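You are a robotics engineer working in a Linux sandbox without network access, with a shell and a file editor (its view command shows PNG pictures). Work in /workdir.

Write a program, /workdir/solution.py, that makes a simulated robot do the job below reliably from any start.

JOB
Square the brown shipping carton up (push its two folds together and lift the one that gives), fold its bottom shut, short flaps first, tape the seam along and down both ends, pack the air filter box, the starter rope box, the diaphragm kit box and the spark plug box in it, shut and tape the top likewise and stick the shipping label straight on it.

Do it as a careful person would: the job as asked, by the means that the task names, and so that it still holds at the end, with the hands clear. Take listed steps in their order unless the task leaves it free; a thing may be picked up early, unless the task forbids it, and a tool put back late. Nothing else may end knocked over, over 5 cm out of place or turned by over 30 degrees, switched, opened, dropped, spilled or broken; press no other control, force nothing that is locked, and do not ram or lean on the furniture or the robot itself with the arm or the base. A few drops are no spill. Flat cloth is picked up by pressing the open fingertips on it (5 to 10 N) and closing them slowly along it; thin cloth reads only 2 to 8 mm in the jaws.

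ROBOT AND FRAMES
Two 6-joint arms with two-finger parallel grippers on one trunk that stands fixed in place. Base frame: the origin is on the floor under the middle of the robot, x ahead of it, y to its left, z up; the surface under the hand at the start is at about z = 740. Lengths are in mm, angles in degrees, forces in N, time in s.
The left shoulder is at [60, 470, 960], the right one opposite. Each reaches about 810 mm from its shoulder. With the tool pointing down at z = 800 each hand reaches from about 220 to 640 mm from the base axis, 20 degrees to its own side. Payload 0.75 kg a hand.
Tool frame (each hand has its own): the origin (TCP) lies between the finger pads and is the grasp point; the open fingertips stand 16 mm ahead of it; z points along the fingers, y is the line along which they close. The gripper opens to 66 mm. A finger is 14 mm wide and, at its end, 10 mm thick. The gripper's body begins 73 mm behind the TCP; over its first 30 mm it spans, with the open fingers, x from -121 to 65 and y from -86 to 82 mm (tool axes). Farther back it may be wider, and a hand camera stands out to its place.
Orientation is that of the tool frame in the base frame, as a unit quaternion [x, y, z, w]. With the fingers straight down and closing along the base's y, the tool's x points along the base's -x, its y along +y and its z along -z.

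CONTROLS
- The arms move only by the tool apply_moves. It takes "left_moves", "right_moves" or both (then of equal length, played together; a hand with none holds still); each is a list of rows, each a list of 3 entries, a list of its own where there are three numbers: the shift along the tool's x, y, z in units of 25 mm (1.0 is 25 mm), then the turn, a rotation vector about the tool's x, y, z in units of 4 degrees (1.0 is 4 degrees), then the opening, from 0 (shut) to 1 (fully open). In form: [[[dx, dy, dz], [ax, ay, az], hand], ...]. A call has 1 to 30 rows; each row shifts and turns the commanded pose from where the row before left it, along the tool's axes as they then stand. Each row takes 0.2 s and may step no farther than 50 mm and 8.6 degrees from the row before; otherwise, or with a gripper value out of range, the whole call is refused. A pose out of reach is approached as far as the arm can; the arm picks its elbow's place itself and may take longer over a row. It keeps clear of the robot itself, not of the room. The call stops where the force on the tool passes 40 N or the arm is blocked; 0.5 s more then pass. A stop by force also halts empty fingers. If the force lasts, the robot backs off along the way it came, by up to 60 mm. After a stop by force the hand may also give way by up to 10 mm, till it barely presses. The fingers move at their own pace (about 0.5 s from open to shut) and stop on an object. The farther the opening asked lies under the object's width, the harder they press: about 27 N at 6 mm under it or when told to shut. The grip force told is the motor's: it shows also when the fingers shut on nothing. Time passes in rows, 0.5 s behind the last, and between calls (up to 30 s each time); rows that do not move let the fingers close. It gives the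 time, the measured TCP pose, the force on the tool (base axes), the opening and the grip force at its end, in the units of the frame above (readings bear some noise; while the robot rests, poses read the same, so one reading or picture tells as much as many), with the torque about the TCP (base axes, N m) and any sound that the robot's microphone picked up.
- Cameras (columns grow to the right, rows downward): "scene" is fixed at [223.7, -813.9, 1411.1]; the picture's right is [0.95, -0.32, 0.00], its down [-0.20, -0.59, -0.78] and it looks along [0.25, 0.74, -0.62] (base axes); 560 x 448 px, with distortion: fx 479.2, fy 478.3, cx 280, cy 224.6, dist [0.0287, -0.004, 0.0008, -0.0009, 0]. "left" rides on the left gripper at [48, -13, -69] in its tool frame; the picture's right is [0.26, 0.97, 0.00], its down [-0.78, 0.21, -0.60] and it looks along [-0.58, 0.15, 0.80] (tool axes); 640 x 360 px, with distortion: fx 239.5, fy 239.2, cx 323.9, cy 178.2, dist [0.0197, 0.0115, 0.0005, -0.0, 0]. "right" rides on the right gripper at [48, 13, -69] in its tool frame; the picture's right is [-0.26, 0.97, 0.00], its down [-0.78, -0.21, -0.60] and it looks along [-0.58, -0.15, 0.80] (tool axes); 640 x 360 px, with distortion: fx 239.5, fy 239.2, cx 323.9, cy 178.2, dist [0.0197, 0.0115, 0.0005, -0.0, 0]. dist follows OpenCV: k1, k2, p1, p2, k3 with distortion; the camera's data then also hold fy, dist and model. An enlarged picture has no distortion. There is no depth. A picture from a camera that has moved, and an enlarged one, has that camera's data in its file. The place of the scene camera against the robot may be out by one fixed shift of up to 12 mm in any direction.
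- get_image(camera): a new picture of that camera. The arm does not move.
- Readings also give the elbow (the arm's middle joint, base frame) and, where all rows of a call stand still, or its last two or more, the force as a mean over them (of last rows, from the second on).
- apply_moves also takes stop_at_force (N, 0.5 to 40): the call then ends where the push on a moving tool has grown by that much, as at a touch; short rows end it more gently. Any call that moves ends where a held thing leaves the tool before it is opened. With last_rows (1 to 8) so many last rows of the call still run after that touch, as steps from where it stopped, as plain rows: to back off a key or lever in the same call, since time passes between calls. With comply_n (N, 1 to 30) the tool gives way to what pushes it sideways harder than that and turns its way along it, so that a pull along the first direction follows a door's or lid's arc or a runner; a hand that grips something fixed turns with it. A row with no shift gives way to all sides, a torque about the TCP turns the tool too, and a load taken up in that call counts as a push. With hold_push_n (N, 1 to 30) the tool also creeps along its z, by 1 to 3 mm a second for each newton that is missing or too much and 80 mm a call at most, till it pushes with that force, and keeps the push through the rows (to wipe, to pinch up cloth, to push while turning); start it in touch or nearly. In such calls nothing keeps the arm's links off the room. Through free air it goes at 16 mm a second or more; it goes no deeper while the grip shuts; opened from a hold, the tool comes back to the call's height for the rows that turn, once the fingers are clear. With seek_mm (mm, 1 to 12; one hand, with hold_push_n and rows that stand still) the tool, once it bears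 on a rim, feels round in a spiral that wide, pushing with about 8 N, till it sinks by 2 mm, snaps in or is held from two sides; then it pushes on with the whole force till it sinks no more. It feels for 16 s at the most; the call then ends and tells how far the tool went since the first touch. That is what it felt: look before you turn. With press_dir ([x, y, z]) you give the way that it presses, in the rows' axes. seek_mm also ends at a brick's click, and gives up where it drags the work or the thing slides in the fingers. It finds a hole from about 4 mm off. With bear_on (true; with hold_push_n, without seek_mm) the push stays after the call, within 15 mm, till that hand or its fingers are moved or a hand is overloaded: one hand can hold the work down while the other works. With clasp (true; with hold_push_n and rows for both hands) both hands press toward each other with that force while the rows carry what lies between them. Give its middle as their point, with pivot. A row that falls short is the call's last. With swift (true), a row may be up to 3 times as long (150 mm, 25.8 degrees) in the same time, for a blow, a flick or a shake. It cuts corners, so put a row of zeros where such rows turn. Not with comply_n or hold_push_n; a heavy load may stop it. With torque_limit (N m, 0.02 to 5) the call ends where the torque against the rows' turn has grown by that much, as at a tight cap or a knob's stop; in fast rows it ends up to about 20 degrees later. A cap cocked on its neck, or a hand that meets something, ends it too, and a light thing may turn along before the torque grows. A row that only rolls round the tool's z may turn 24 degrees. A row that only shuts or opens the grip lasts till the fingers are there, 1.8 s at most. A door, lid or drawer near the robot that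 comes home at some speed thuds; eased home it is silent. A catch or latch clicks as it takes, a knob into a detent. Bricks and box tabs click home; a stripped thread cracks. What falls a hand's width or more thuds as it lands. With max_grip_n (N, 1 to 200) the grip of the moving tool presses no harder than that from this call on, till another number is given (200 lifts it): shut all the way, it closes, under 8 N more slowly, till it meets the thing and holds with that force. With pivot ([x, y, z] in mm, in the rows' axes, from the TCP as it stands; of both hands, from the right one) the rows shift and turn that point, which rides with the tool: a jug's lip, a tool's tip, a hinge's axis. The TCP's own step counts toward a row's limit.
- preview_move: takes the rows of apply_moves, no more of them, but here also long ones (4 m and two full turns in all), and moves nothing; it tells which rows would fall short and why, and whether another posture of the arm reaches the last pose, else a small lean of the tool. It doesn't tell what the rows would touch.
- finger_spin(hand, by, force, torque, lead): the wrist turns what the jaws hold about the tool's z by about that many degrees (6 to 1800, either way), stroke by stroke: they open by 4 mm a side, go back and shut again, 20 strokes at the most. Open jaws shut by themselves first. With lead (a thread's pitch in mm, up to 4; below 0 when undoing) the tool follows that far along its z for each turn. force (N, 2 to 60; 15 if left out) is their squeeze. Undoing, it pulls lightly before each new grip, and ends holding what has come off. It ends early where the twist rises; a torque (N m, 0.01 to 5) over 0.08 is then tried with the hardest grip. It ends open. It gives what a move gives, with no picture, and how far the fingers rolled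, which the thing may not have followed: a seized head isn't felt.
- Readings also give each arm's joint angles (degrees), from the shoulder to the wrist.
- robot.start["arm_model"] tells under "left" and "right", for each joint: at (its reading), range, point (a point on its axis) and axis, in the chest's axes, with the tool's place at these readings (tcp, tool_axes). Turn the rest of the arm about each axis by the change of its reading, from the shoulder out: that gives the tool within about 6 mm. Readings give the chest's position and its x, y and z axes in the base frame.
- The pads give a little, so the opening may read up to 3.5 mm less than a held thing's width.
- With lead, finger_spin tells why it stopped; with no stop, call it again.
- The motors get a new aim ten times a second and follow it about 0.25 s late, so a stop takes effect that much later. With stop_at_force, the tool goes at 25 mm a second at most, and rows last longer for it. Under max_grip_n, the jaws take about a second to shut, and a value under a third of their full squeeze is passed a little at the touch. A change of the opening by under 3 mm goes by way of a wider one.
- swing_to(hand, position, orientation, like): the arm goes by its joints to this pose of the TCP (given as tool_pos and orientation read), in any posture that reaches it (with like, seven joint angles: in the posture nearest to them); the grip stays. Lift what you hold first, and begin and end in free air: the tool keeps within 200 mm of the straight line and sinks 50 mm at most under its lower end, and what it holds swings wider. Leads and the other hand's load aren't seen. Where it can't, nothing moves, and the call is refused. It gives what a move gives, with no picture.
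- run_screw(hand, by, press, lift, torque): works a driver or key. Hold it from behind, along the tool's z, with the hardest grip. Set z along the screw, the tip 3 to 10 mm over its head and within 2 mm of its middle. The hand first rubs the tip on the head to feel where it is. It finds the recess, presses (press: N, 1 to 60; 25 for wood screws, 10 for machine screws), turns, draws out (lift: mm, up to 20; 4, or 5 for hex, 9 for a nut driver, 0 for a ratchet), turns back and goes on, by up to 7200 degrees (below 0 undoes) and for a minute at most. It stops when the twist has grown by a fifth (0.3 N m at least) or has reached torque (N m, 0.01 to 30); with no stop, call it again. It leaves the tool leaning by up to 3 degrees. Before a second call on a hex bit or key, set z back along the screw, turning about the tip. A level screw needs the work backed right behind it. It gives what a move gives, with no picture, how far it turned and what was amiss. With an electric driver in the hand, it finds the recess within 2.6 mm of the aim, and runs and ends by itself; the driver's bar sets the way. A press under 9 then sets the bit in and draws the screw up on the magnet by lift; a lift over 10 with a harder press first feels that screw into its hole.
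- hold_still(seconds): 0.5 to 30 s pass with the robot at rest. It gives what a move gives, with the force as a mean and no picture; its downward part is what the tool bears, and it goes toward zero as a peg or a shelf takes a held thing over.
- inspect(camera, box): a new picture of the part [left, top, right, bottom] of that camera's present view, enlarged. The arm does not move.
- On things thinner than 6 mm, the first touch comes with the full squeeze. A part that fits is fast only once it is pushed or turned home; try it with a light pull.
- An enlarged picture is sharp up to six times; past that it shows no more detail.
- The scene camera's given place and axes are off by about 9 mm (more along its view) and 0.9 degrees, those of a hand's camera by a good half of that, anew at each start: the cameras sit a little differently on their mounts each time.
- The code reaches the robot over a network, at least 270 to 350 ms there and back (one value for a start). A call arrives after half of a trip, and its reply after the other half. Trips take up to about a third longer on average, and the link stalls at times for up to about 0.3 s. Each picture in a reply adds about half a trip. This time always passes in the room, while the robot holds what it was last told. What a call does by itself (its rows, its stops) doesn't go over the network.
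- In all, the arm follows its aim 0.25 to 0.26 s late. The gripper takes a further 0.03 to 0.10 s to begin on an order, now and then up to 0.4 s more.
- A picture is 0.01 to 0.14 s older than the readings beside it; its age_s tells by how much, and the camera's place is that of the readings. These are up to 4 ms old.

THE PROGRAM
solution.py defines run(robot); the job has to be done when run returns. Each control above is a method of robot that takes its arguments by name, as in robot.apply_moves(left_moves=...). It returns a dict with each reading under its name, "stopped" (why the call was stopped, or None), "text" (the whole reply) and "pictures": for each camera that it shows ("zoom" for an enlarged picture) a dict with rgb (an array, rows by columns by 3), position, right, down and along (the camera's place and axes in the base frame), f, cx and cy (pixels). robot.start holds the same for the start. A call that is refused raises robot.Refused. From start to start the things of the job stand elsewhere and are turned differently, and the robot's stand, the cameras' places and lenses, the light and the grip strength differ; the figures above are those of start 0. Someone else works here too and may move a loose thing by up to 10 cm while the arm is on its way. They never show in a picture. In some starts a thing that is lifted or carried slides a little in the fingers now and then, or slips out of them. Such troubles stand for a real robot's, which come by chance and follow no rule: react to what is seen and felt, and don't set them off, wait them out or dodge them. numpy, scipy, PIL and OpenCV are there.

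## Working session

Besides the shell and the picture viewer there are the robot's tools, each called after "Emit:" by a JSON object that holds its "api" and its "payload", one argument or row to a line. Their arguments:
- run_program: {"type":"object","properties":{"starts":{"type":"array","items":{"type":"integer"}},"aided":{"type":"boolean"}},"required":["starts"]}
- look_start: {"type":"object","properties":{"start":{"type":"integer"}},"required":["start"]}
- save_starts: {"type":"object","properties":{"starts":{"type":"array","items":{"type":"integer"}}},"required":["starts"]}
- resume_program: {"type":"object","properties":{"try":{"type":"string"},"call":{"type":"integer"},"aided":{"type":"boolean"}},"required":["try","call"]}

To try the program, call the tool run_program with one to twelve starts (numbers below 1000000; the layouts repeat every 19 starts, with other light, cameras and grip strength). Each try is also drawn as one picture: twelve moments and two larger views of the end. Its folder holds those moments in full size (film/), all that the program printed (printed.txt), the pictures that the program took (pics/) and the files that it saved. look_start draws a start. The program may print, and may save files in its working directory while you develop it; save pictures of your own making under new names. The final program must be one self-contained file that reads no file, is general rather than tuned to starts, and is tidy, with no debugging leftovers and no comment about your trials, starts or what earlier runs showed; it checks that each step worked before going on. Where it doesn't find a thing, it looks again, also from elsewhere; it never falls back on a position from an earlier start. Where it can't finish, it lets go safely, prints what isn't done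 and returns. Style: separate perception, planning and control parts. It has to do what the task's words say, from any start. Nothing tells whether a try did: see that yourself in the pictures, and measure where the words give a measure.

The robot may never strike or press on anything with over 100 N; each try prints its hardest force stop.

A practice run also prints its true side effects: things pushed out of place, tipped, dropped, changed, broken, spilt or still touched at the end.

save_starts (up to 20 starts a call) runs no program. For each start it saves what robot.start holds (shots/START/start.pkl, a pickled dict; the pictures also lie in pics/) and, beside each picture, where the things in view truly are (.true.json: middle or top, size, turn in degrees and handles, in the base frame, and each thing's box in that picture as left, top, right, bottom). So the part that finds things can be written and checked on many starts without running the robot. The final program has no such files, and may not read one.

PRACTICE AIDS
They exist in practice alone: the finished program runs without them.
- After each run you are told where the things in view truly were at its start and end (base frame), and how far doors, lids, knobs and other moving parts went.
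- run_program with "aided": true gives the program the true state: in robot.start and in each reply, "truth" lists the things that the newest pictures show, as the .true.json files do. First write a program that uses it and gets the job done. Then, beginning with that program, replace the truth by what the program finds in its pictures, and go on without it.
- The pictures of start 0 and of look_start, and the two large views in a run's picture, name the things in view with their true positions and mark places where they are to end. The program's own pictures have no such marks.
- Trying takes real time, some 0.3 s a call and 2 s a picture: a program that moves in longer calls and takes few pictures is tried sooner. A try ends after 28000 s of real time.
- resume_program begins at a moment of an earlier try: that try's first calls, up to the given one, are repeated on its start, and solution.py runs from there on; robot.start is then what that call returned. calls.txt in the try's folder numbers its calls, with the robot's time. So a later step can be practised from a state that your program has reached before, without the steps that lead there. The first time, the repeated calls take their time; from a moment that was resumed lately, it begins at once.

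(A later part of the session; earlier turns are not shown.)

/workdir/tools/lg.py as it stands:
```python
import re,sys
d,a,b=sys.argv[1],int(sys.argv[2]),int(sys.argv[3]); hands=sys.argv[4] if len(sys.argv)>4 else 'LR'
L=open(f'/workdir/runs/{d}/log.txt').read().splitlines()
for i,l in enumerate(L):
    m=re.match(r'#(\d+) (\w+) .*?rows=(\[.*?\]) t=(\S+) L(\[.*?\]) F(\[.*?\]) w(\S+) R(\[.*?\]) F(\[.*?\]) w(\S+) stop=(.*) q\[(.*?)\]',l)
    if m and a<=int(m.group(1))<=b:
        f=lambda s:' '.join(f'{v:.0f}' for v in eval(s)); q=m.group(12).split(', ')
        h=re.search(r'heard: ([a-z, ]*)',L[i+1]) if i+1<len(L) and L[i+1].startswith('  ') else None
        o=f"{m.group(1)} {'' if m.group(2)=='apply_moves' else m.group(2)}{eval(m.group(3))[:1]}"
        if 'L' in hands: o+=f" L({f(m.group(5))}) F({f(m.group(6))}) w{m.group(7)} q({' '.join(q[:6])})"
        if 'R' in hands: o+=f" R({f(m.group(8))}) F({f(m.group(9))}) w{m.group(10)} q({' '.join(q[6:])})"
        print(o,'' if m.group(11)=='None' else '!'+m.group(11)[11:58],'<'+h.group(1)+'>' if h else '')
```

Emit:
{"api": "run_program", "payload": {
  "starts": [42,47,57,41],
  "aided": true
}}

```text
start 42: the program ran to its end; ended at 761 s after 345 calls; force stops 0; side effects: none; picture: runs/071_start42/film.png
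truly, at the start (base frame, mm): brown shipping carton middle [405.0, -45.0, 742.0], turned -90.0 degrees; air filter box middle [497.0, 237.0, 757.0], turned -8.0 degrees; brown shipping carton inside top [360.0, -45.0, 818.0], turned -90.0 degrees; starter rope box middle [595.0, -95.0, 755.0], turned 134.0 degrees; diaphragm kit box middle [326.0, 189.0, 751.0], turned 74.0 degrees; spark plug box middle [634.0, 227.0, 753.0], turned 100.0 degrees; shipping label middle [605.0, -270.0, 815.0], turned -90.0 degrees; brown shipping carton back bottom flap middle [316.0, -195.0, 751.0], turned to 0.0 degrees (shut 90.0, open 0.0); brown shipping carton back wall middle [405.0, -195.0, 751.0], turned to 178.0 degrees (shut 90.0, open 0.0); brown shipping carton front bottom flap middle [316.0, -45.0, 742.0], turned to 0.0 degrees (shut 90.0, open 0.0); brown shipping carton left bottom flap middle [320.0, -10.0, 748.0], turned to 0.0 degrees (shut 90.0, open 0.0); brown shipping carton left wall middle [405.0, -10.0, 748.0], turned to 2.0 degrees (shut 90.0, open 0.0); brown shipping carton back top flap middle [494.0, -195.0, 751.0], turned to 0.0 degrees (shut 90.0, open 0.0); brown shipping carton front top flap middle [494.0, -45.0, 742.0], turned to 0.0 degrees (shut 90.0, open 0.0); brown shipping carton left top flap middle [490.0, -10.0, 748.0], turned to 0.0 degrees (shut 90.0, open 0.0)
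truly, at the end (base frame, mm): brown shipping carton middle [355.0, -88.0, 866.0], turned -62.0 degrees; air filter box middle [378.0, 339.0, 757.0], turned 90.0 degrees; brown shipping carton inside top [423.0, -52.0, 911.0], turned -62.0 degrees; starter rope box middle [472.0, 354.0, 755.0], turned -2.0 degrees; spark plug box middle [479.0, 287.0, 753.0], turned 0.0 degrees; shipping label middle [605.0, -270.0, 815.0], turned -90.0 degrees; red tape gun middle [447.0, -446.0, 769.0], turned 11.0 degrees; brown shipping carton right wall middle [477.0, -154.0, 866.0], turned to 87.4 degrees (shut 90.0, open 0.0); brown shipping carton right bottom flap middle [460.0, -119.0, 913.0], turned to 89.9 degrees (shut 90.0, open 0.0); brown shipping carton front bottom flap middle [389.0, -70.0, 917.0], turned to 90.2 degrees (shut 90.0, open 0.0); brown shipping carton right top flap middle [477.0, -154.0, 782.0], turned to -0.0 degrees (shut 90.0, open 0.0)
truly, parts that move: brown shipping carton back bottom flap turns from 90 (shut) to 0 (open) degrees: 0 at the start, -1.5 to 90.3 on the way, 90.2 at the end; brown shipping carton back wall turns from 90 (shut) to 0 (open) degrees: 178 at the start, 45 to 178 on the way, 92.6 at the end; brown shipping carton front bottom flap turns from 90 (shut) to 0 (open) degrees: 0 at the start, -1.5 to 90.6 on the way, 90.2 at the end; brown shipping carton left bottom flap turns from 90 (shut) to 0 (open) degrees: 0 at the start, 0 to 111.7 on the way, 89.9 at the end; brown shipping carton left wall turns from 90 (shut) to 0 (open) degrees: 2 at the start, 2 to 135 on the way, 87.4 at the end; brown shipping carton back top flap turns from 90 (shut) to 0 (open) degrees: 0 at the start, -1.5 to 0.3 on the way, 0.3 at the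 end; brown shipping carton front top flap turns from 90 (shut) to 0 (open) degrees: 0 at the start, 0 to 4.6 on the way, 1.3 at the end; brown shipping carton left top flap turns from 90 (shut) to 0 (open) degrees: 0 at the start, 0 to 0 on the way, 0 at the end
Mishap: the air filter box was missed.
Mishap: stopped in row 1 (left hand): the held thing left the tool; the commanded pose is now the measured one.
steps done to 4

start 47: the program ran to its end; ended at 525 s after 202 calls; force stops 0; side effects: none; picture: runs/071_start47/film.png
truly, at the start (base frame, mm): brown shipping carton middle [443.0, 7.0, 742.0], turned -95.0 degrees; air filter box middle [364.0, 311.0, 757.0], turned 65.0 degrees; brown shipping carton inside top [398.0, 11.0, 818.0], turned -95.0 degrees; starter rope box middle [639.0, -85.0, 755.0], turned 177.0 degrees; diaphragm kit box middle [417.0, 197.0, 751.0], turned 172.0 degrees; spark plug box middle [650.0, 86.0, 753.0], turned -91.0 degrees; shipping label middle [698.0, -256.0, 815.0], turned -82.0 degrees; brown shipping carton left bottom flap middle [361.0, 50.0, 748.0], turned to 0.0 degrees (shut 90.0, open 0.0); brown shipping carton front bottom flap middle [354.0, 15.0, 742.0], turned to 0.0 degrees (shut 90.0, open 0.0); brown shipping carton left wall middle [446.0, 42.0, 748.0], turned to 2.0 degrees (shut 90.0, open 0.0); brown shipping carton left top flap middle [530.0, 35.0, 748.0], turned to 0.0 degrees (shut 90.0, open 0.0); brown shipping carton front top flap middle [531.0, -1.0, 742.0], turned to 0.0 degrees (shut 90.0, open 0.0); brown shipping carton back bottom flap middle [341.0, -134.0, 751.0], turned to 0.0 degrees (shut 90.0, open 0.0); brown shipping carton back wall middle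 [429.0, -142.0, 751.0], turned to 178.0 degrees (shut 90.0, open 0.0); red tape gun middle [431.0, -388.0, 769.0], turned 17.0 degrees; brown shipping carton right bottom flap middle [341.0, -169.0, 744.0], turned to -0.0 degrees (shut 90.0, open 0.0)
truly, at the end (base frame, mm): air filter box middle [299.0, 322.0, 757.0], turned 90.0 degrees; starter rope box middle [664.0, -21.0, 755.0], turned -108.0 degrees; diaphragm kit box middle [390.0, 320.0, 751.0], turned -90.0 degrees; spark plug box middle [311.0, 410.0, 753.0], turned 180.0 degrees; shipping label middle [698.0, -256.0, 815.0], turned -82.0 degrees; red tape gun middle [431.0, -388.0, 769.0], turned 17.0 degrees; brown shipping carton right bottom flap middle [341.0, -169.0, 744.0], turned to -0.0 degrees (shut 90.0, open 0.0); brown shipping carton right wall middle [426.0, -177.0, 744.0], turned to 2.0 degrees (shut 90.0, open 0.0)
truly, parts that move: brown shipping carton left bottom flap turns from 90 (shut) to 0 (open) degrees: 0 at the start, 0 to 0 on the way, 0 at the end; brown shipping carton front bottom flap turns from 90 (shut) to 0 (open) degrees: 0 at the start, 0 to 0 on the way, 0 at the end; brown shipping carton left wall turns from 90 (shut) to 0 (open) degrees: 2 at the start, 2 to 2 on the way, 2 at the end; brown shipping carton left top flap turns from 90 (shut) to 0 (open) degrees: 0 at the start, 0 to 0 on the way, 0 at the end; brown shipping carton front top flap turns from 90 (shut) to 0 (open) degrees: 0 at the start, 0 to 0 on the way, 0 at the end; brown shipping carton back bottom flap turns from 90 (shut) to 0 (open) degrees: 0 at the start, 0 to 0 on the way, 0 at the end; brown shipping carton back wall turns from 90 (shut) to 0 (open) degrees: 178 at the start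, 178 to 178 on the way, 178 at the end; brown shipping carton right bottom flap turns from 90 (shut) to 0 (open) degrees: -0 at the start, -0 to -0 on the way, -0 at the end
Mishap: the starter rope box stays out of reach.
/workdir/dev/h.py:86: UserWarning: Optimal rotation is not uniquely or poorly defined for the given sets of vectors.
  A,B=np.array(pts,float).transpose(1,0,2); R=Rotation.align_vectors(B-B.mean(0),A-A.mean(0))[0].as_matrix()
Mishap: there is no way to get at the starter rope box.
Mishap: there is no way to get at the starter rope box.
NOT DONE from 2 making room

start 57: the program ran to its end; ended at 787 s after 290 calls; force stops 1, the hardest at 44 N; side effects: none; picture: runs/071_start57/film.png
truly, at the start (base frame, mm): brown shipping carton middle [392.0, -119.0, 742.0], turned -68.0 degrees; air filter box middle [629.0, -78.0, 757.0], turned -34.0 degrees; brown shipping carton inside top [350.0, -136.0, 818.0], turned -68.0 degrees; starter rope box middle [482.0, 85.0, 755.0], turned -110.0 degrees; diaphragm kit box middle [554.0, 179.0, 751.0], turned -163.0 degrees; spark plug box middle [322.0, 76.0, 753.0], turned 12.0 degrees; shipping label middle [681.0, -361.0, 815.0], turned -113.0 degrees; brown shipping carton back wall middle [448.0, -258.0, 751.0], turned to 178.0 degrees (shut 90.0, open 0.0); brown shipping carton back bottom flap middle [365.0, -292.0, 751.0], turned to 0.0 degrees (shut 90.0, open 0.0); brown shipping carton left wall middle [378.0, -87.0, 748.0], turned to 2.0 degrees (shut 90.0, open 0.0); brown shipping carton left top flap middle [457.0, -55.0, 748.0], turned to 0.0 degrees (shut 90.0, open 0.0); brown shipping carton back top flap middle [530.0, -225.0, 751.0], turned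 to 0.0 degrees (shut 90.0, open 0.0); brown shipping carton left bottom flap middle [300.0, -119.0, 748.0], turned to 0.0 degrees (shut 90.0, open 0.0); brown shipping carton front top flap middle [474.0, -86.0, 742.0], turned to 0.0 degrees (shut 90.0, open 0.0); red tape gun middle [493.0, -553.0, 769.0], turned -6.0 degrees; brown shipping carton front bottom flap middle [309.0, -153.0, 742.0], turned to 0.0 degrees (shut 90.0, open 0.0)
truly, at the end (base frame, mm): brown shipping carton middle [365.0, -6.0, 866.0], turned -54.0 degrees; air filter box middle [606.0, 289.0, 757.0], turned 89.0 degrees; starter rope box middle [416.0, 307.0, 755.0], turned -91.0 degrees; diaphragm kit box middle [508.0, 298.0, 751.0], turned 179.0 degrees; spark plug box middle [316.0, 290.0, 753.0], turned 0.0 degrees; shipping label middle [681.0, -361.0, 815.0], turned -113.0 degrees; red tape gun middle [493.0, -553.0, 769.0], turned -6.0 degrees; brown shipping carton left bottom flap middle [375.0, 107.0, 945.0], turned to 35.0 degrees (shut 90.0, open 0.0); brown shipping carton left wall middle [363.0, 126.0, 866.0], turned to 86.3 degrees (shut 90.0, open 0.0); brown shipping carton back bottom flap middle [515.0, 93.0, 945.0], turned to -42.3 degrees (shut 90.0, open 0.0); brown shipping carton left top flap middle [363.0, 127.0, 782.0], turned to -1.2 degrees (shut 90.0, open 0.0)
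truly, parts that move: brown shipping carton back wall turns from 90 (shut) to 0 (open) degrees: 178 at the start, 45 to 178 on the way, 93.7 at the end; brown shipping carton back bottom flap turns from 90 (shut) to 0 (open) degrees: 0 at the start, -83.6 to 0 on the way, -42.3 at the end; brown shipping carton left wall turns from 90 (shut) to 0 (open) degrees: 2 at the start, 2 to 135 on the way, 86.3 at the end; brown shipping carton left top flap turns from 90 (shut) to 0 (open) degrees: 0 at the start, -1.3 to 0 on the way, -1.2 at the end; brown shipping carton back top flap turns from 90 (shut) to 0 (open) degrees: 0 at the start, -8.4 to 1.2 on the way, 1.1 at the end; brown shipping carton left bottom flap turns from 90 (shut) to 0 (open) degrees: 0 at the start, 0 to 78.1 on the way, 35 at the end; brown shipping carton front top flap turns from 90 (shut) to 0 (open) degrees: 0 at the start, -11.9 to 11.3 on the way, -0.2 at the end; brown shipping carton front bottom flap turns from 90 (shut) to 0 (open) degrees: 0 at the start, -45.7 to 0.6 on the way, -20.5 at the end
Mishap: the left hand cannot reach along its way to [398.  10. 933.].
Mishap: the carton was not found.
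Mishap: the carton was not found.
NOT DONE from 4 shutting and taping the bottom

start 41: the program ran to its end; ended at 697 s after 304 calls; force stops 0; side effects: none; picture: runs/071_start41/film.png
truly, at the start (base frame, mm): brown shipping carton middle [317.0, -71.0, 742.0], turned -107.0 degrees; air filter box middle [346.0, 282.0, 757.0], turned -125.0 degrees; brown shipping carton inside top [274.0, -58.0, 818.0], turned -107.0 degrees; starter rope box middle [387.0, 149.0, 755.0], turned -76.0 degrees; diaphragm kit box middle [494.0, 47.0, 751.0], turned -125.0 degrees; spark plug box middle [497.0, 154.0, 753.0], turned 115.0 degrees; shipping label middle [515.0, -258.0, 815.0], turned -99.0 degrees; brown shipping carton left wall middle [327.0, -38.0, 748.0], turned to 2.0 degrees (shut 90.0, open 0.0); brown shipping carton left top flap middle [408.0, -63.0, 748.0], turned to 0.0 degrees (shut 90.0, open 0.0); brown shipping carton front top flap middle [402.0, -98.0, 742.0], turned to 0.0 degrees (shut 90.0, open 0.0); brown shipping carton back wall middle [273.0, -215.0, 751.0], turned to 178.0 degrees (shut 90.0, open 0.0); brown shipping carton left bottom flap middle [246.0, -13.0, 748.0], turned to 0.0 degrees (shut 90.0, open 0.0); brown shipping carton back top flap middle [357.0, -241.0, 751.0], turned to 0.0 degrees (shut 90.0, open 0.0); brown shipping carton front bottom flap middle [232.0, -45.0, 742.0], turned to 0.0 degrees (shut 90.0, open 0.0); brown shipping carton back bottom flap middle [188.0, -189.0, 751.0], turned to 0.0 degrees (shut 90.0, open 0.0); brown shipping carton right wall middle [262.0, -248.0, 744.0], turned to 2.0 degrees (shut 90.0, open 0.0)
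truly, at the end (base frame, mm): brown shipping carton middle [352.0, -87.0, 866.0], turned -63.0 degrees; air filter box middle [283.0, 306.0, 757.0], turned 179.0 degrees; brown shipping carton inside top [420.0, -52.0, 911.0], turned -63.0 degrees; starter rope box middle [284.0, 397.0, 755.0], turned -90.0 degrees; spark plug box middle [385.0, 376.0, 753.0], turned -1.0 degrees; shipping label middle [515.0, -258.0, 815.0], turned -99.0 degrees; red tape gun middle [448.0, -461.0, 769.0], turned -7.0 degrees; brown shipping carton right wall middle [473.0, -154.0, 866.0], turned to 87.4 degrees (shut 90.0, open 0.0); label feeder middle [540.0, -262.0, 777.0], turned -99.0 degrees; brown shipping carton right bottom flap middle [457.0, -120.0, 913.0], turned to 89.9 degrees (shut 90.0, open 0.0); brown shipping carton front bottom flap middle [386.0, -70.0, 917.0], turned to 90.2 degrees (shut 90.0, open 0.0); brown shipping carton right top flap middle [473.0, -155.0, 782.0], turned to -0.1 degrees (shut 90.0, open 0.0)
truly, parts that move: brown shipping carton left wall turns from 90 (shut) to 0 (open) degrees: 2 at the start, 2 to 135 on the way, 87.4 at the end; brown shipping carton left top flap turns from 90 (shut) to 0 (open) degrees: 0 at the start, 0 to 0 on the way, -0 at the end; brown shipping carton front top flap turns from 90 (shut) to 0 (open) degrees: 0 at the start, 0 to 4.5 on the way, 1.5 at the end; brown shipping carton back wall turns from 90 (shut) to 0 (open) degrees: 178 at the start, 45 to 178 on the way, 92.6 at the end; brown shipping carton left bottom flap turns from 90 (shut) to 0 (open) degrees: 0 at the start, 0 to 108.3 on the way, 89.9 at the end; brown shipping carton back top flap turns from 90 (shut) to 0 (open) degrees: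 0 at the start, -1.7 to 0.5 on the way, -0.1 at the end; brown shipping carton front bottom flap turns from 90 (shut) to 0 (open) degrees: 0 at the start, -1.5 to 90.4 on the way, 90.2 at the end; brown shipping carton back bottom flap turns from 90 (shut) to 0 (open) degrees: 0 at the start, -1.5 to 90.3 on the way, 90.2 at the end
steps done to 4
```

```bash
cd /workdir; for k in 42 41; do grep -n "roller\|tape_seam\|FAIL\|lift_fold\|drag_box\|slid" runs/071_start$k/notes.txt | cut -c1-170; echo; done; grep "drag_box\|FAIL" runs/071_start47/notes.txt | cut -c1-120; echo; sed -n '/== 3/,$p' runs/071_start57/notes.txt | grep -v press_folds | cut -c1-190
```

```text
12:[79 t177 c21] FAIL in take_box the air filter box was missed
21:[117 t242 c27] drag_box spa sta[599 -94]136(4,1,2) spa[534 267]100(2,3,1) dia[300 320]90(2,0,1) air[380 340]90(2,1,0) gun 7,1,1 label 6,1,1
28:[147 t309 c31] drag_box sta sta[613  13]140(5,3,0) dia[300 320]90(2,0,1) air[380 340]90(2,1,0) spa[480 290]0(1,3,0) gun 7,1,1 label 6,1,1
32:[158 t334 c34] drag_box sta sta[538 231]62(12,6,-89) dia[300 320]90(2,0,1) air[380 340]90(2,1,0) spa[480 290]0(1,3,0) gun 7,1,1 label 6,1,1
36:[176 t370 c38] FAIL in put_box_down stopped in row 1 (left hand): the held thing left the tool; the commanded pose is now the measured one
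41:[190 t402 c42] slide_flat  flat [394. -59.] -96 c 2 err [ 1. -1.] -0.2 
46:[202 t424 c43] lift_fold 26 16 True
68:[286 t637 c67] gun_has_slid  False
69:[288 t645 c68] gun_has_slid  False
70:[300 t675 c69]   roller true[-70.   3.  64.] t23 s1 bel[-71.   4.  64.] t23 w21.8 292:rip 293:rip 295:rip 296:rip, rip 299:rip, rip, rip
71:[302 t682 c69]   roller true[-126.   -6.   50.] t50 s3 bel[-131.    0.   49.] t50 w21.8 301:rip, rip
72:[304 t684 c69]   roller true[-128.   -6.   40.] t51 s2 bel[-131.    0.   41.] t51 w21.8 
73:[306 t686 c69]   roller true[-130.  -12.   28.] t53 s4 bel[-128.   -5.   33.] t55 w22.0 305:rip
74:[308 t688 c69]   roller true[-129.  -13.   23.] t54 s4 bel[-125.   -7.   32.] t57 w22.4 
75:[310 t690 c69]   roller true[-127.  -14.   19.] t55 s5 bel[-120.   -8.   32.] t60 w23.3 
76:[312 t691 c69]   roller true[-129.  -15.   14.] t54 s5 bel[-117.   -8.   33.] t62 w23.6 
77:[314 t694 c69]   roller true[-130.  -15.  -10.] t52 s6 bel[-114.   -9.   13.] t60 w23.6 313:rip
78:[319 t713 c70] gun_has_slid  True
79:[324 t724 c71] gun_has_slid  True
81:[330 t732 c71] tape_seam  true K[424 -55 866] y-62 Z[0 0] c87 B[90 90 90 90] T[0 -0 1 0] err [-7. 21.  1.] -1.6 

20:[109 t238 c33] drag_box dia dia[448 134]59(-0,7,1) air[280 310]0(-3,4,1) sta[280 400]90(-4,3,0) spa[380 380]0(-5,4,1) gun 9,7,1 label 11,4,-0
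27:[136 t308 c52] slide_flat  flat [362. -14.] -101 c 2 err [3. 7.] 1.4 
32:[147 t328 c53] lift_fold 26 16 True
58:[248 t580 c81] gun_has_slid  False
59:[250 t588 c82] gun_has_slid  False
60:[261 t616 c82]   roller true[-73.   5.  63.] t22 s0 bel[-74.   1.  63.] t23 w21.8 253:rip 254:rip 256:rip 257:rip, rip 260:rip, rip, rip
61:[263 t623 c82]   roller true[-126.   -0.   53.] t50 s2 bel[-128.   -1.   52.] t50 w21.8 262:rip, rip
62:[265 t625 c82]   roller true[-128.   -0.   43.] t51 s2 bel[-130.   -1.   42.] t52 w21.8 
63:[267 t627 c82]   roller true[-128.   -6.   35.] t54 s3 bel[-127.   -5.   38.] t56 w22.2 
64:[269 t629 c82]   roller true[-129.   -7.   28.] t53 s4 bel[-123.   -6.   38.] t58 w22.4 268:rip
65:[271 t630 c82]   roller true[-129.   -7.   23.] t54 s5 bel[-118.   -7.   37.] t60 w23.3 
66:[273 t632 c82]   roller true[-129.   -8.   15.] t54 s5 bel[-114.   -8.   36.] t62 w23.8 
67:[275 t634 c82]   roller true[-130.   -6.   -7.] t51 s5 bel[-110.   -7.   15.] t61 w24.0 274:rip
68:[280 t652 c83] gun_has_slid  True
69:[283 t662 c84] gun_has_slid  True
71:[289 t669 c84] tape_seam  true K[422 -55 866] y-63 Z[0 0] c87 B[90 90 90 90] T[-0 -0 2 -0] err [-5. 22.  1.] 0.3 

[98 t230 c31] drag_box spa sta[640 -84]-3(1,1,-0) spa[534 283]100(-0,2,-0) air[300 320]90(1,-2,0) dia[390 320]90(0,0,0) 
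[124 t296 c36] drag_box sta sta[645 -23]18(1,1,0) air[300 320]90(1,-2,0) dia[390 320]90(0,0,0) spa[310 410]0(-1,0,0) gun
[137 t332 c39] drag_box sta sta[646 -17]23(1,2,1) air[300 320]90(1,-2,0) dia[390 320]90(0,0,0) spa[310 410]0(-1,0,0) gun
[150 t368 c42] drag_box sta sta[657 -31]35(1,2,1) air[300 320]90(1,-2,0) dia[390 320]90(0,0,0) spa[310 410]0(-1,0,0) gun
[163 t404 c45] drag_box sta sta[660 -40]39(1,1,1) air[300 320]90(1,-2,0) dia[390 320]90(0,0,0) spa[310 410]0(-1,0,0) gun
[175 t438 c48] drag_box sta sta[671 -49]-26(13,-26,84) air[300 320]90(1,-2,0) dia[390 320]90(0,0,0) spa[310 410]0(-1,0,0
[186 t474 c51] drag_box sta sta[665 -20]-108(1,1,0) air[300 320]90(1,-2,0) dia[390 320]90(0,0,0) spa[310 410]0(-1,0,0) g
[192 t492 c55] FAIL in drag_box there is no way to get at the starter rope box
[198 t513 c59] FAIL in drag_box there is no way to get at the starter rope box

[132 t282 c30] == 3 squaring the carton up
[134 t285 c30] see_flat  flat [ 392. -119.] -68 c 2 err [-3.  1.] -0.0 
[140 t302 c31] slide_flat  flat [ 396. -104.] -75 c 2 err [-8.  1.] 0.3 
[142 t305 c31] see_flat  flat [ 396. -104.] -75 c 2 err [-3.  1.] 0.1 
[151 t324 c32] lift_fold 26 16 True
[162 t352 c34] see_carton  true K[ 400 -120  818] y-77 Z[56 13] c86 B[0 -0 0 0] T[0 -0 0 0] err [-2.  2. -0.] 0.3 
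[163 t355 c34] CK s4 call 163
[163 t355 c34] == 4 shutting and taping the bottom
[167 t358 c36] see_carton  true K[ 400 -120  818] y-77 Z[56 13] c86 B[0 -0 0 0] T[0 -0 0 0] err [-2.  2. -0.] 0.4 
[190 t421 c62] see_carton  true K[432 -14 866] y-48 Z[0 0] c64 B[0 -0 0 0] T[0 -0 0 0] err [-13.  -6.   1.] -6.5 
[190 t421 c62] carry 412.0 -28.0 -62.0 180 true K[432 -14 866] y-48 Z[0 0] c64 B[0 -0 0 0] T[0 -0 0 0] err [-13.  -6.   1.] -6.5 
[200 t462 c63] shut_short_flaps  true K[429 -33 866] y-40 Z[0 0] c40 B[29 13 -22 -23] T[0 -0 -1 -8] err [-9. 13.  1.] -14.0 
[205 t487 c63] FAIL in shut_long_flaps the left hand cannot reach along its way to [398.  10. 933.]
[212 t504 c64] recover  true K[505 121 866] y-50 Z[0 0] c83 B[17 13 -14 -42] T[-1 1 1 -2] err [ -86. -141.    1.] -3.8 
[216 t511 c80] see_carton  true K[505 121 866] y-50 Z[0 0] c83 B[17 13 -14 -42] T[-1 1 1 -2] err [-2.  2.  1.] -0.2 
[244 t602 c129] see_carton  true K[413 -30 866] y-60 Z[0 0] c87 B[17 13 -14 -42] T[-1 1 1 0] err [-2.  2.  1.] 0.3 
[244 t602 c129] carry 412.0 -28.0 -62.0 180 true K[413 -30 866] y-60 Z[0 0] c87 B[17 13 -14 -42] T[-1 1 1 0] err [-2.  2.  1.] 0.3 
[251 t648 c129] shut_long_flaps  true K[450   3 870] y-50 Z[ 2 -2] c82 B[18 13 -14 -42] T[-1 1 8 0] err [-39. -31.  -3.] -10.3 
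[257 t665 c142] FAIL in see_carton the carton was not found
[263 t684 c143] recover  true K[446   2 866] y-53 Z[0 0] c84 B[17 13 -14 -42] T[-1 1 1 1] err [-35. -31.   1.] -7.2 
[271 t706 c170] see_carton  true K[446   2 866] y-53 Z[0 0] c84 B[17 13 -14 -42] T[-1 1 1 1] err [-2.  2.  1.] 0.2 
[278 t748 c173] shut_long_flaps  true K[414  43 888] y-57 Z[  9 -11] c96 B[78 9 -22 -42] T[-1 1 -2 1] err [ 30. -38. -21.] 4.7 
[284 t766 c188] FAIL in see_carton the carton was not found
[290 t786 c188] recover  true K[430  36 866] y-54 Z[0 0] c86 B[35 -10 -20 -42] T[-1 1 -0 1] err [ 14. -31.   1.] 0.9 
```

View /workdir/runs/071_start57/film.png

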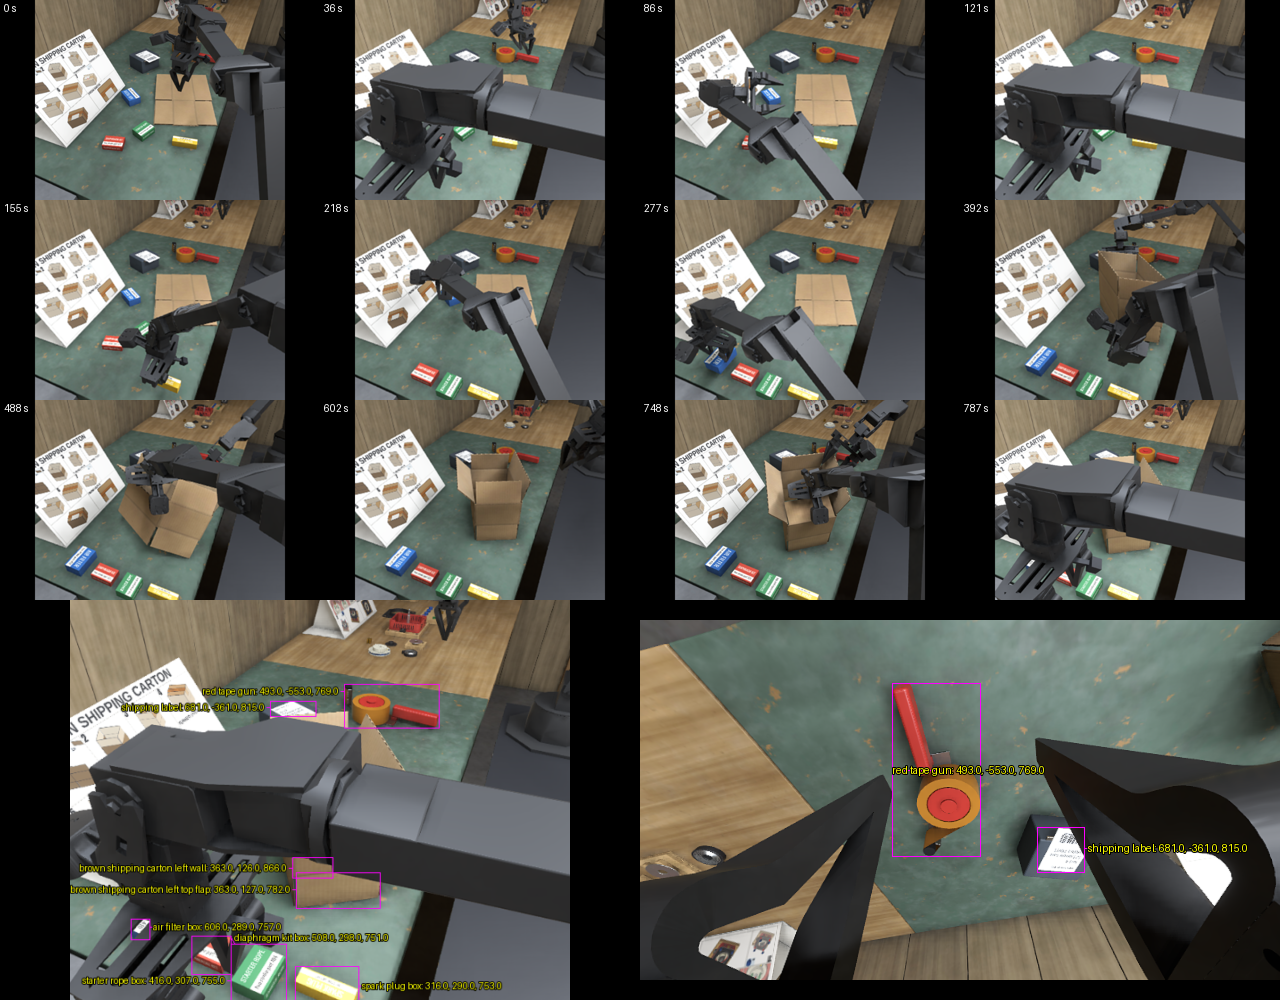

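```bash
cd /workdir; python3 tools/lg.py 071_start47 116 150 R | grep -v "R(3[34]"; echo; python3 tools/lg.py 071_start42 138 147 R; python3 tools/lg.py 071_start42 148 158 L; echo; python3 tools/lg.py 071_start57 167 190; sed -n '/def carry/,/# ---- Flaps/p' src/f_job.py; sed -n 287,345p src/e_plan.py; sed -n 80p runs/071_start42/notes.txt; sed -n 70p runs/071_start41/notes.txt
```

```text
117 [16] R(637 -109 826) F(-9 -5 2) w0.0 q(32 57 48 0 42 -1)  
118 [2] R(641 -114 797) F(2 1 1) w0.0 q(31 60 48 1 39 -2)  
119 [1] R(637 -109 793) F(-3 -2 2) w0.0 q(32 60 49 1 39 -2)  
120 [19] R(596 18 764) F(-0 -0 1) w0.0 q(42 68 48 0 14 -2)  
121 [9] R(615 5 821) F(10 8 -4) w0.0 q(41 62 49 0 17 -1)  
128 [19] R(648 -51 824) F(-9 -6 2) w0.0 q(35 62 43 1 31 -2)  
129 [2] R(648 -50 796) F(-9 -6 2) w0.0 q(35 65 43 1 28 -2)  
130 [1] R(647 -51 789) F(-5 -3 3) w0.0 q(35 66 43 1 27 -2)  
131 [1] R(646 -50 789) F(-8 -5 1) w0.0 q(36 66 43 1 28 -2)  
132 [1] R(647 -48 796) F(1 1 -3) w0.0 q(36 65 43 1 28 -1)  
133 [10] R(606 11 782) F(-3 -2 14) w0.0 q(41 67 45 0 20 -1)  
134 [8] R(625 -10 823) F(10 9 -4) w0.0 q(39 62 45 1 24 -1)  
141 [18] R(647 -44 824) F(-9 -6 2) w0.0 q(36 61 47 0 23 -1)  
142 [2] R(648 -44 794) F(-8 -6 3) w0.0 q(36 65 46 0 21 -2)  
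143 [1] R(648 -44 792) F(-0 -1 2) w0.0 q(36 65 46 1 20 -2)  
144 [1] R(646 -45 787) F(1 1 2) w0.0 q(36 65 47 1 21 -2)  
145 [1] R(647 -45 790) F(13 8 -4) w0.0 q(36 65 47 1 20 -2)  
146 [10] R(600 8 755) F(0 2 1) w0.0 q(41 68 49 2 14 -2)  
147 [9] R(625 -7 820) F(10 8 -4) w0.0 q(39 62 50 2 17 -3)  

138 [15] R(595 -114 834) F(-6 -5 1) w0.2 q(33 52 54 1 51 1)  
139 [2] R(597 -118 803) F(0 1 3) w0.2 q(33 54 55 1 47 0)  
140 [1] R(594 -119 797) F(0 1 1) w0.2 q(33 54 56 2 46 0)  
141 [1] R(594 -119 797) F(-7 -5 1) w0.2 q(33 55 55 1 47 1)  
142 [1] R(592 -118 794) F(1 -0 2) w0.2 q(33 55 56 1 46 1)  
143 [23] R(583 38 778) F(-8 -8 12) w0.2 q(44 67 47 1 16 1)  
144 [9] R(591 26 820) F(8 8 -4) w0.2 q(43 61 49 1 18 0)  
145 [25] R(331 -476 1040) F(4 -0 1) w0.2 q(-3 -16 110 2 87 -2)  
146 [18] R(329 -477 1040) F(2 0 0) w0.2 q(-3 -16 110 2 87 -2)  
148 [3] L(533 74 910) F(11 -8 1) w66.0 q(41 48 45 -3 71 -17)  
150 [5] L(602 -9 831) F(-8 7 2) w0.1 q(42 62 44 -3 30 -2)  
151 [2] L(603 -8 799) F(-7 6 2) w0.1 q(42 65 43 -3 27 -2)  
152 [1] L(602 -6 792) F(1 1 2) w0.1 q(42 65 44 -2 26 -3)  
153 [1] L(600 -4 787) F(2 -3 1) w0.1 q(42 65 45 -2 26 -3)  
154 [30] L(544 163 784) F(4 -4 5) w0.1 q(33 41 87 -2 24 -3)  
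155 [6] L(529 209 784) F(5 -4 5) w0.1 q(29 37 94 -2 26 -3)  
156 [8] L(531 207 824) F(0 0 -4) w0.1 q(30 33 93 -2 30 -3)  
157 [8] L(515 152 924) F(-8 5 -2) w65.8 q(36 41 53 -2 82 -17)  

168 [6] L(414 21 1005) F(3 -5 0) w39.5 q(53 14 98 -13 14 -12) R(282 -241 1053) F(0 1 -0) w65.5 q(46 -19 113 1 68 -17)  
169 swing_to[] L(401 30 985) F(4 -6 -1) w39.5 q(50 14 113 -22 -17 -11) R(282 -241 1053) F(0 0 -2) w65.5 q(46 -19 113 1 68 -17)  
170 [7] L(372 44 862) F(0 0 3) w39.5 q(48 34 122 -19 -55 -22) R(282 -241 1053) F(0 0 -1) w65.5 q(46 -19 113 1 68 -17)  
171 [21] L(372 44 860) F(-0 0 2) w39.5 q(48 34 122 -19 -56 -22) R(509 -484 941) F(0 -0 3) w39.7 q(0 1 124 -22 12 -36)  
172 swing_to[] L(372 44 860) F(0 1 2) w39.5 q(48 34 122 -19 -56 -22) R(527 -421 910) F(1 -1 2) w39.7 q(2 10 130 -33 -20 -52)  
173 [12] L(372 45 860) F(-1 0 2) w39.5 q(48 34 123 -19 -56 -22) R(415 -284 859) F(-2 0 4) w39.7 q(4 39 138 -53 -90 -90)  
174 [1] L(372 44 862) F(2 -1 -4) w39.5 q(48 34 123 -19 -56 -22) R(415 -285 858) F(-2 1 4) w39.7 q(4 40 138 -54 -90 -90)  
177 [3] L(378 15 864) F(-2 5 3) w39.6 q(50 36 116 -17 -52 -22) R(408 -260 857) F(2 0 0) w39.7 q(10 40 139 -47 -91 -90)  
178 [2] L(377 13 864) F(-6 17 2) w39.9 q(50 36 116 -18 -52 -22) R(407 -259 858) F(4 -14 -5) w40.3 q(10 40 139 -47 -90 -90)  
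179 [27] L(399 105 899) F(-11 11 6) w40.5 q(33 31 125 -42 -67 76) R(492 -124 900) F(5 -8 4) w40.3 q(23 48 58 -132 -84 74)  
180 [2] L(406 114 897) F(4 -3 -3) w39.1 q(31 31 126 -42 -67 76) R(498 -138 894) F(1 -0 2) w39.4 q(22 48 59 -134 -84 73)  
181 [3] L(392 138 893) F(4 -2 -5) w39.1 q(29 29 131 -44 -70 75) R(511 -162 894) F(-8 -2 0) w39.4 q(19 49 57 -134 -86 72)  
182 [12] L(401 193 1030) F(-3 2 -1) w65.4 q(36 -10 136 -18 -21 8) R(512 -162 894) F(-8 -2 1) w39.4 q(19 49 57 -134 -86 72)  
183 swing_to[] L(417 153 1040) F(-3 4 -1) w65.4 q(43 -5 116 -9 15 -1) R(512 -162 894) F(-5 -2 1) w39.4 q(19 49 57 -134 -86 72)  
184 [7] L(309 109 1101) F(-3 4 -3) w65.4 q(53 4 78 4 80 -16) R(511 -162 894) F(-5 -1 1) w39.4 q(19 49 57 -134 -86 72)  
186 [17] L(309 109 1102) F(-2 3 -3) w65.4 q(53 4 78 4 81 -16) R(687 -402 1296) F(7 -1 1) w65.6 q(1 16 65 -101 -18 39)  
187 swing_to[] L(309 109 1102) F(-2 3 -2) w65.4 q(53 4 78 4 81 -16) R(593 -582 1425) F(7 -1 1) w65.6 q(-7 3 66 -87 12 25)  
188 [30] L(309 108 1102) F(-2 2 0) w65.4 q(53 5 78 4 81 -16) R(311 -152 1226) F(5 6 7) w65.6 q(51 8 48 1 108 -17)  
189 [10] L(309 108 1102) F(-0 2 -1) w65.4 q(54 5 78 5 81 -16) R(304 -160 1100) F(4 5 2) w65.6 q(51 -4 89 1 78 -17)  
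    def carry(self, x, y, yaw, roll):
        """Clasps the carton by its end walls and sets it down at that place, rolled so. False if the arms cannot."""
        rig, carton = self.rig, self.carton
        goal = Carton.resting(x, y, yaw, roll, carton.flaps)
        path = carry_path(carton, goal.pose)
        plans = {hand: plan_clasp(rig.arms[hand], carton, path, self.space("carton")) for hand in HANDS}
        if None in plans.values():
            return False

        def stations(poses, back=0.0, force=0.0):
            return {hand: [(pose @ hold.shifted(-back * SIDE[hand] * X), SIDE[hand] * force * pose.rot[:, 0]) for pose in poses]
                    for hand, (hold, _) in plans.items()}

        for hand, (_, posture) in plans.items():
            self.go(hand, posture, CLASP_OPENING)
        rig.settle(*HANDS)
        self.expect_carton(*HANDS)
        rig.move(**stations([carton.pose], 2), step=10)
        rig.move(**stations([carton.pose] * 2, 0, CLASP_FORCE))
        self.carton, self.guesses = carton.moved(goal.pose), [carton]
        rig.move(**stations(path, 0, CLASP_FORCE))
        rig.move(**stations([goal.pose], 2))
        rig.move(**stations([goal.pose], 30), step=10)
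        self.see_carton()
        return True

    def bring(self, x, y, yaw, roll):
        """Carries the carton to that place, if need be by way of one that is easy for both arms."""
        if not (self.carry(x, y, yaw, roll) or self.carry(*EASY_SPOT, self.carton.roll) and self.carry(x, y, yaw, roll)):
            raise Failure("the hands cannot carry the carton to its place")

    def bring_to_seal(self, roll):
        """Stands the carton where both arms reach for shutting and taping it."""
        spot = planned(plan_sealing(self.rig.arms, roll, self.carton.flaps, self.space("carton")), "stand the carton for taping")
        aim = vec(*spot)
        for _ in range(4):
            at = self.carton.standing
            if abs(self.carton.roll) == roll and all(can_seal(self.rig.arms, at @ drift) for drift in SEALING_DRIFTS):
                return
            self.bring(*aim, roll)
            aim -= 0.6 * np.clip(vec(*self.carton.pose.pos[:2], self.carton.pose.yaw) - spot, -12, 12)
        raise Failure("the carton does not come to stand where it can be taped")

    def turn_upright(self):
        """Turns the carton over in two quarter turns, and ends where it is packed."""
        self.see_carton()
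        if abs(self.carton.roll) == 180:
            self.bring(*TURNING_SPOT, -90)
        self.bring(*PACKING_SPOT, 0)

    # ---- Flaps ----
# ======================================================================================

CLASP_OPENING = 40.0
EASY_SPOT, TURNING_SPOT, PACKING_SPOT = (400, 20, -85), (410, 30, -90), (395, 75, -90)


def carry_path(carton, goal):
    """Poses that lift the carton just clear of the table, take it over to the goal and set it down."""
    shape = carton.moved(Pose()).points()
    way = [carton.pose] + line(carton.pose, goal, step=20)
    rise = max(TABLE + 14 - (pose @ shape)[:, 2].min() + pose.pos[2] for pose in way)
    start, end = (Pose((*pose.pos[:2], rise), pose.rot) for pose in (carton.pose, goal))
    return line(carton.pose, start, end, goal.shifted(8 * UP), step=20) + line(goal.shifted(8 * UP), goal, step=4)


def clasp_pose(hand, carton, middle, around, pitch):
    """The tool pose, in the carton's axes, with both fingertips on the end wall about that (y, z).

    The wrist stands out from the carton's long axis toward "around" (0 is along y, 90 along z).
    """
    inward, out = SIDE[hand] * X, vec(0, cosd(around), sind(around))
    point = vec(-middle[0] * cosd(carton.corner), *middle) - inward * (HALF_OUTSIDE[0] + 4 * sind(pitch))
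    return tip_at(point, axes_from(inward * cosd(pitch) - out * sind(pitch), x=-out))


def track_room(track):
    """How far a joint track keeps from the ends of the ranges and from a straight wrist."""
    bend = np.array([q[4] for q in track])
    return min(2 * min(map(joint_room, track)), (bend * np.sign(bend[0])).min())


def plan_clasp(arm, carton, path, space):
    """The hold, in the carton's axes, with which the arm best follows the carton's path.

    Gives it with the posture to begin in, or None.
    """
    up = unit((carton.pose.rot[2] + path[-1].rot[2])[1:])
    middle = np.clip(45 * up, (-34, -12), (34, 12))
    panels, back = Space(list(carton.moved(Pose()).panels().values())), -30 * SIDE[arm.hand] * X
    best, most = None, 3.0
    holds = [*itertools.product(range(-180, 180, 15), (30, 45, 15, 0), (0,)), *itertools.product((0, -15, 15), (45, 52), (16,))]
    for turn, pitch, higher in holds:
        if higher and most > 12:
            break
        hold = clasp_pose(arm.hand, carton, middle + higher * up, bearing(up) + turn, pitch)
        if panels.off(hold @ gripper_points(CLASP_OPENING)[8:]).min() < 6:
            continue
        poses = [carton.pose @ hold.shifted(back)] + [pose @ hold for pose in [carton.pose] + path[::2]] + [path[-1] @ hold.shifted(back)]
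        for start in postures(arm.hand, poses[0]):
            track = arm.trace(poses, start)
            room = min(track_room(track), 28 - 0.02 * np.abs(track[0] - arm.aim).sum()) if track else 0
            if room > most:
                room = min(room, *(space.clearance(arm, q, CLASP_OPENING) for q in track))
            if room > most:
                best, most = (hold, track[0]), room
    return best


# ======================================================================================
[329 t732 c71] put_gun_down  true K[424 -55 866] y-62 Z[0 0] c87 B[90 90 90 90] T[0 -0 1 0] err [-7. 21.  1.] -1.6 317:snap
[288 t669 c84] put_gun_down  true K[422 -55 866] y-63 Z[0 0] c87 B[90 90 90 90] T[-0 -0 2 -0] err [-5. 22.  1.] 0.3 278:snap
```

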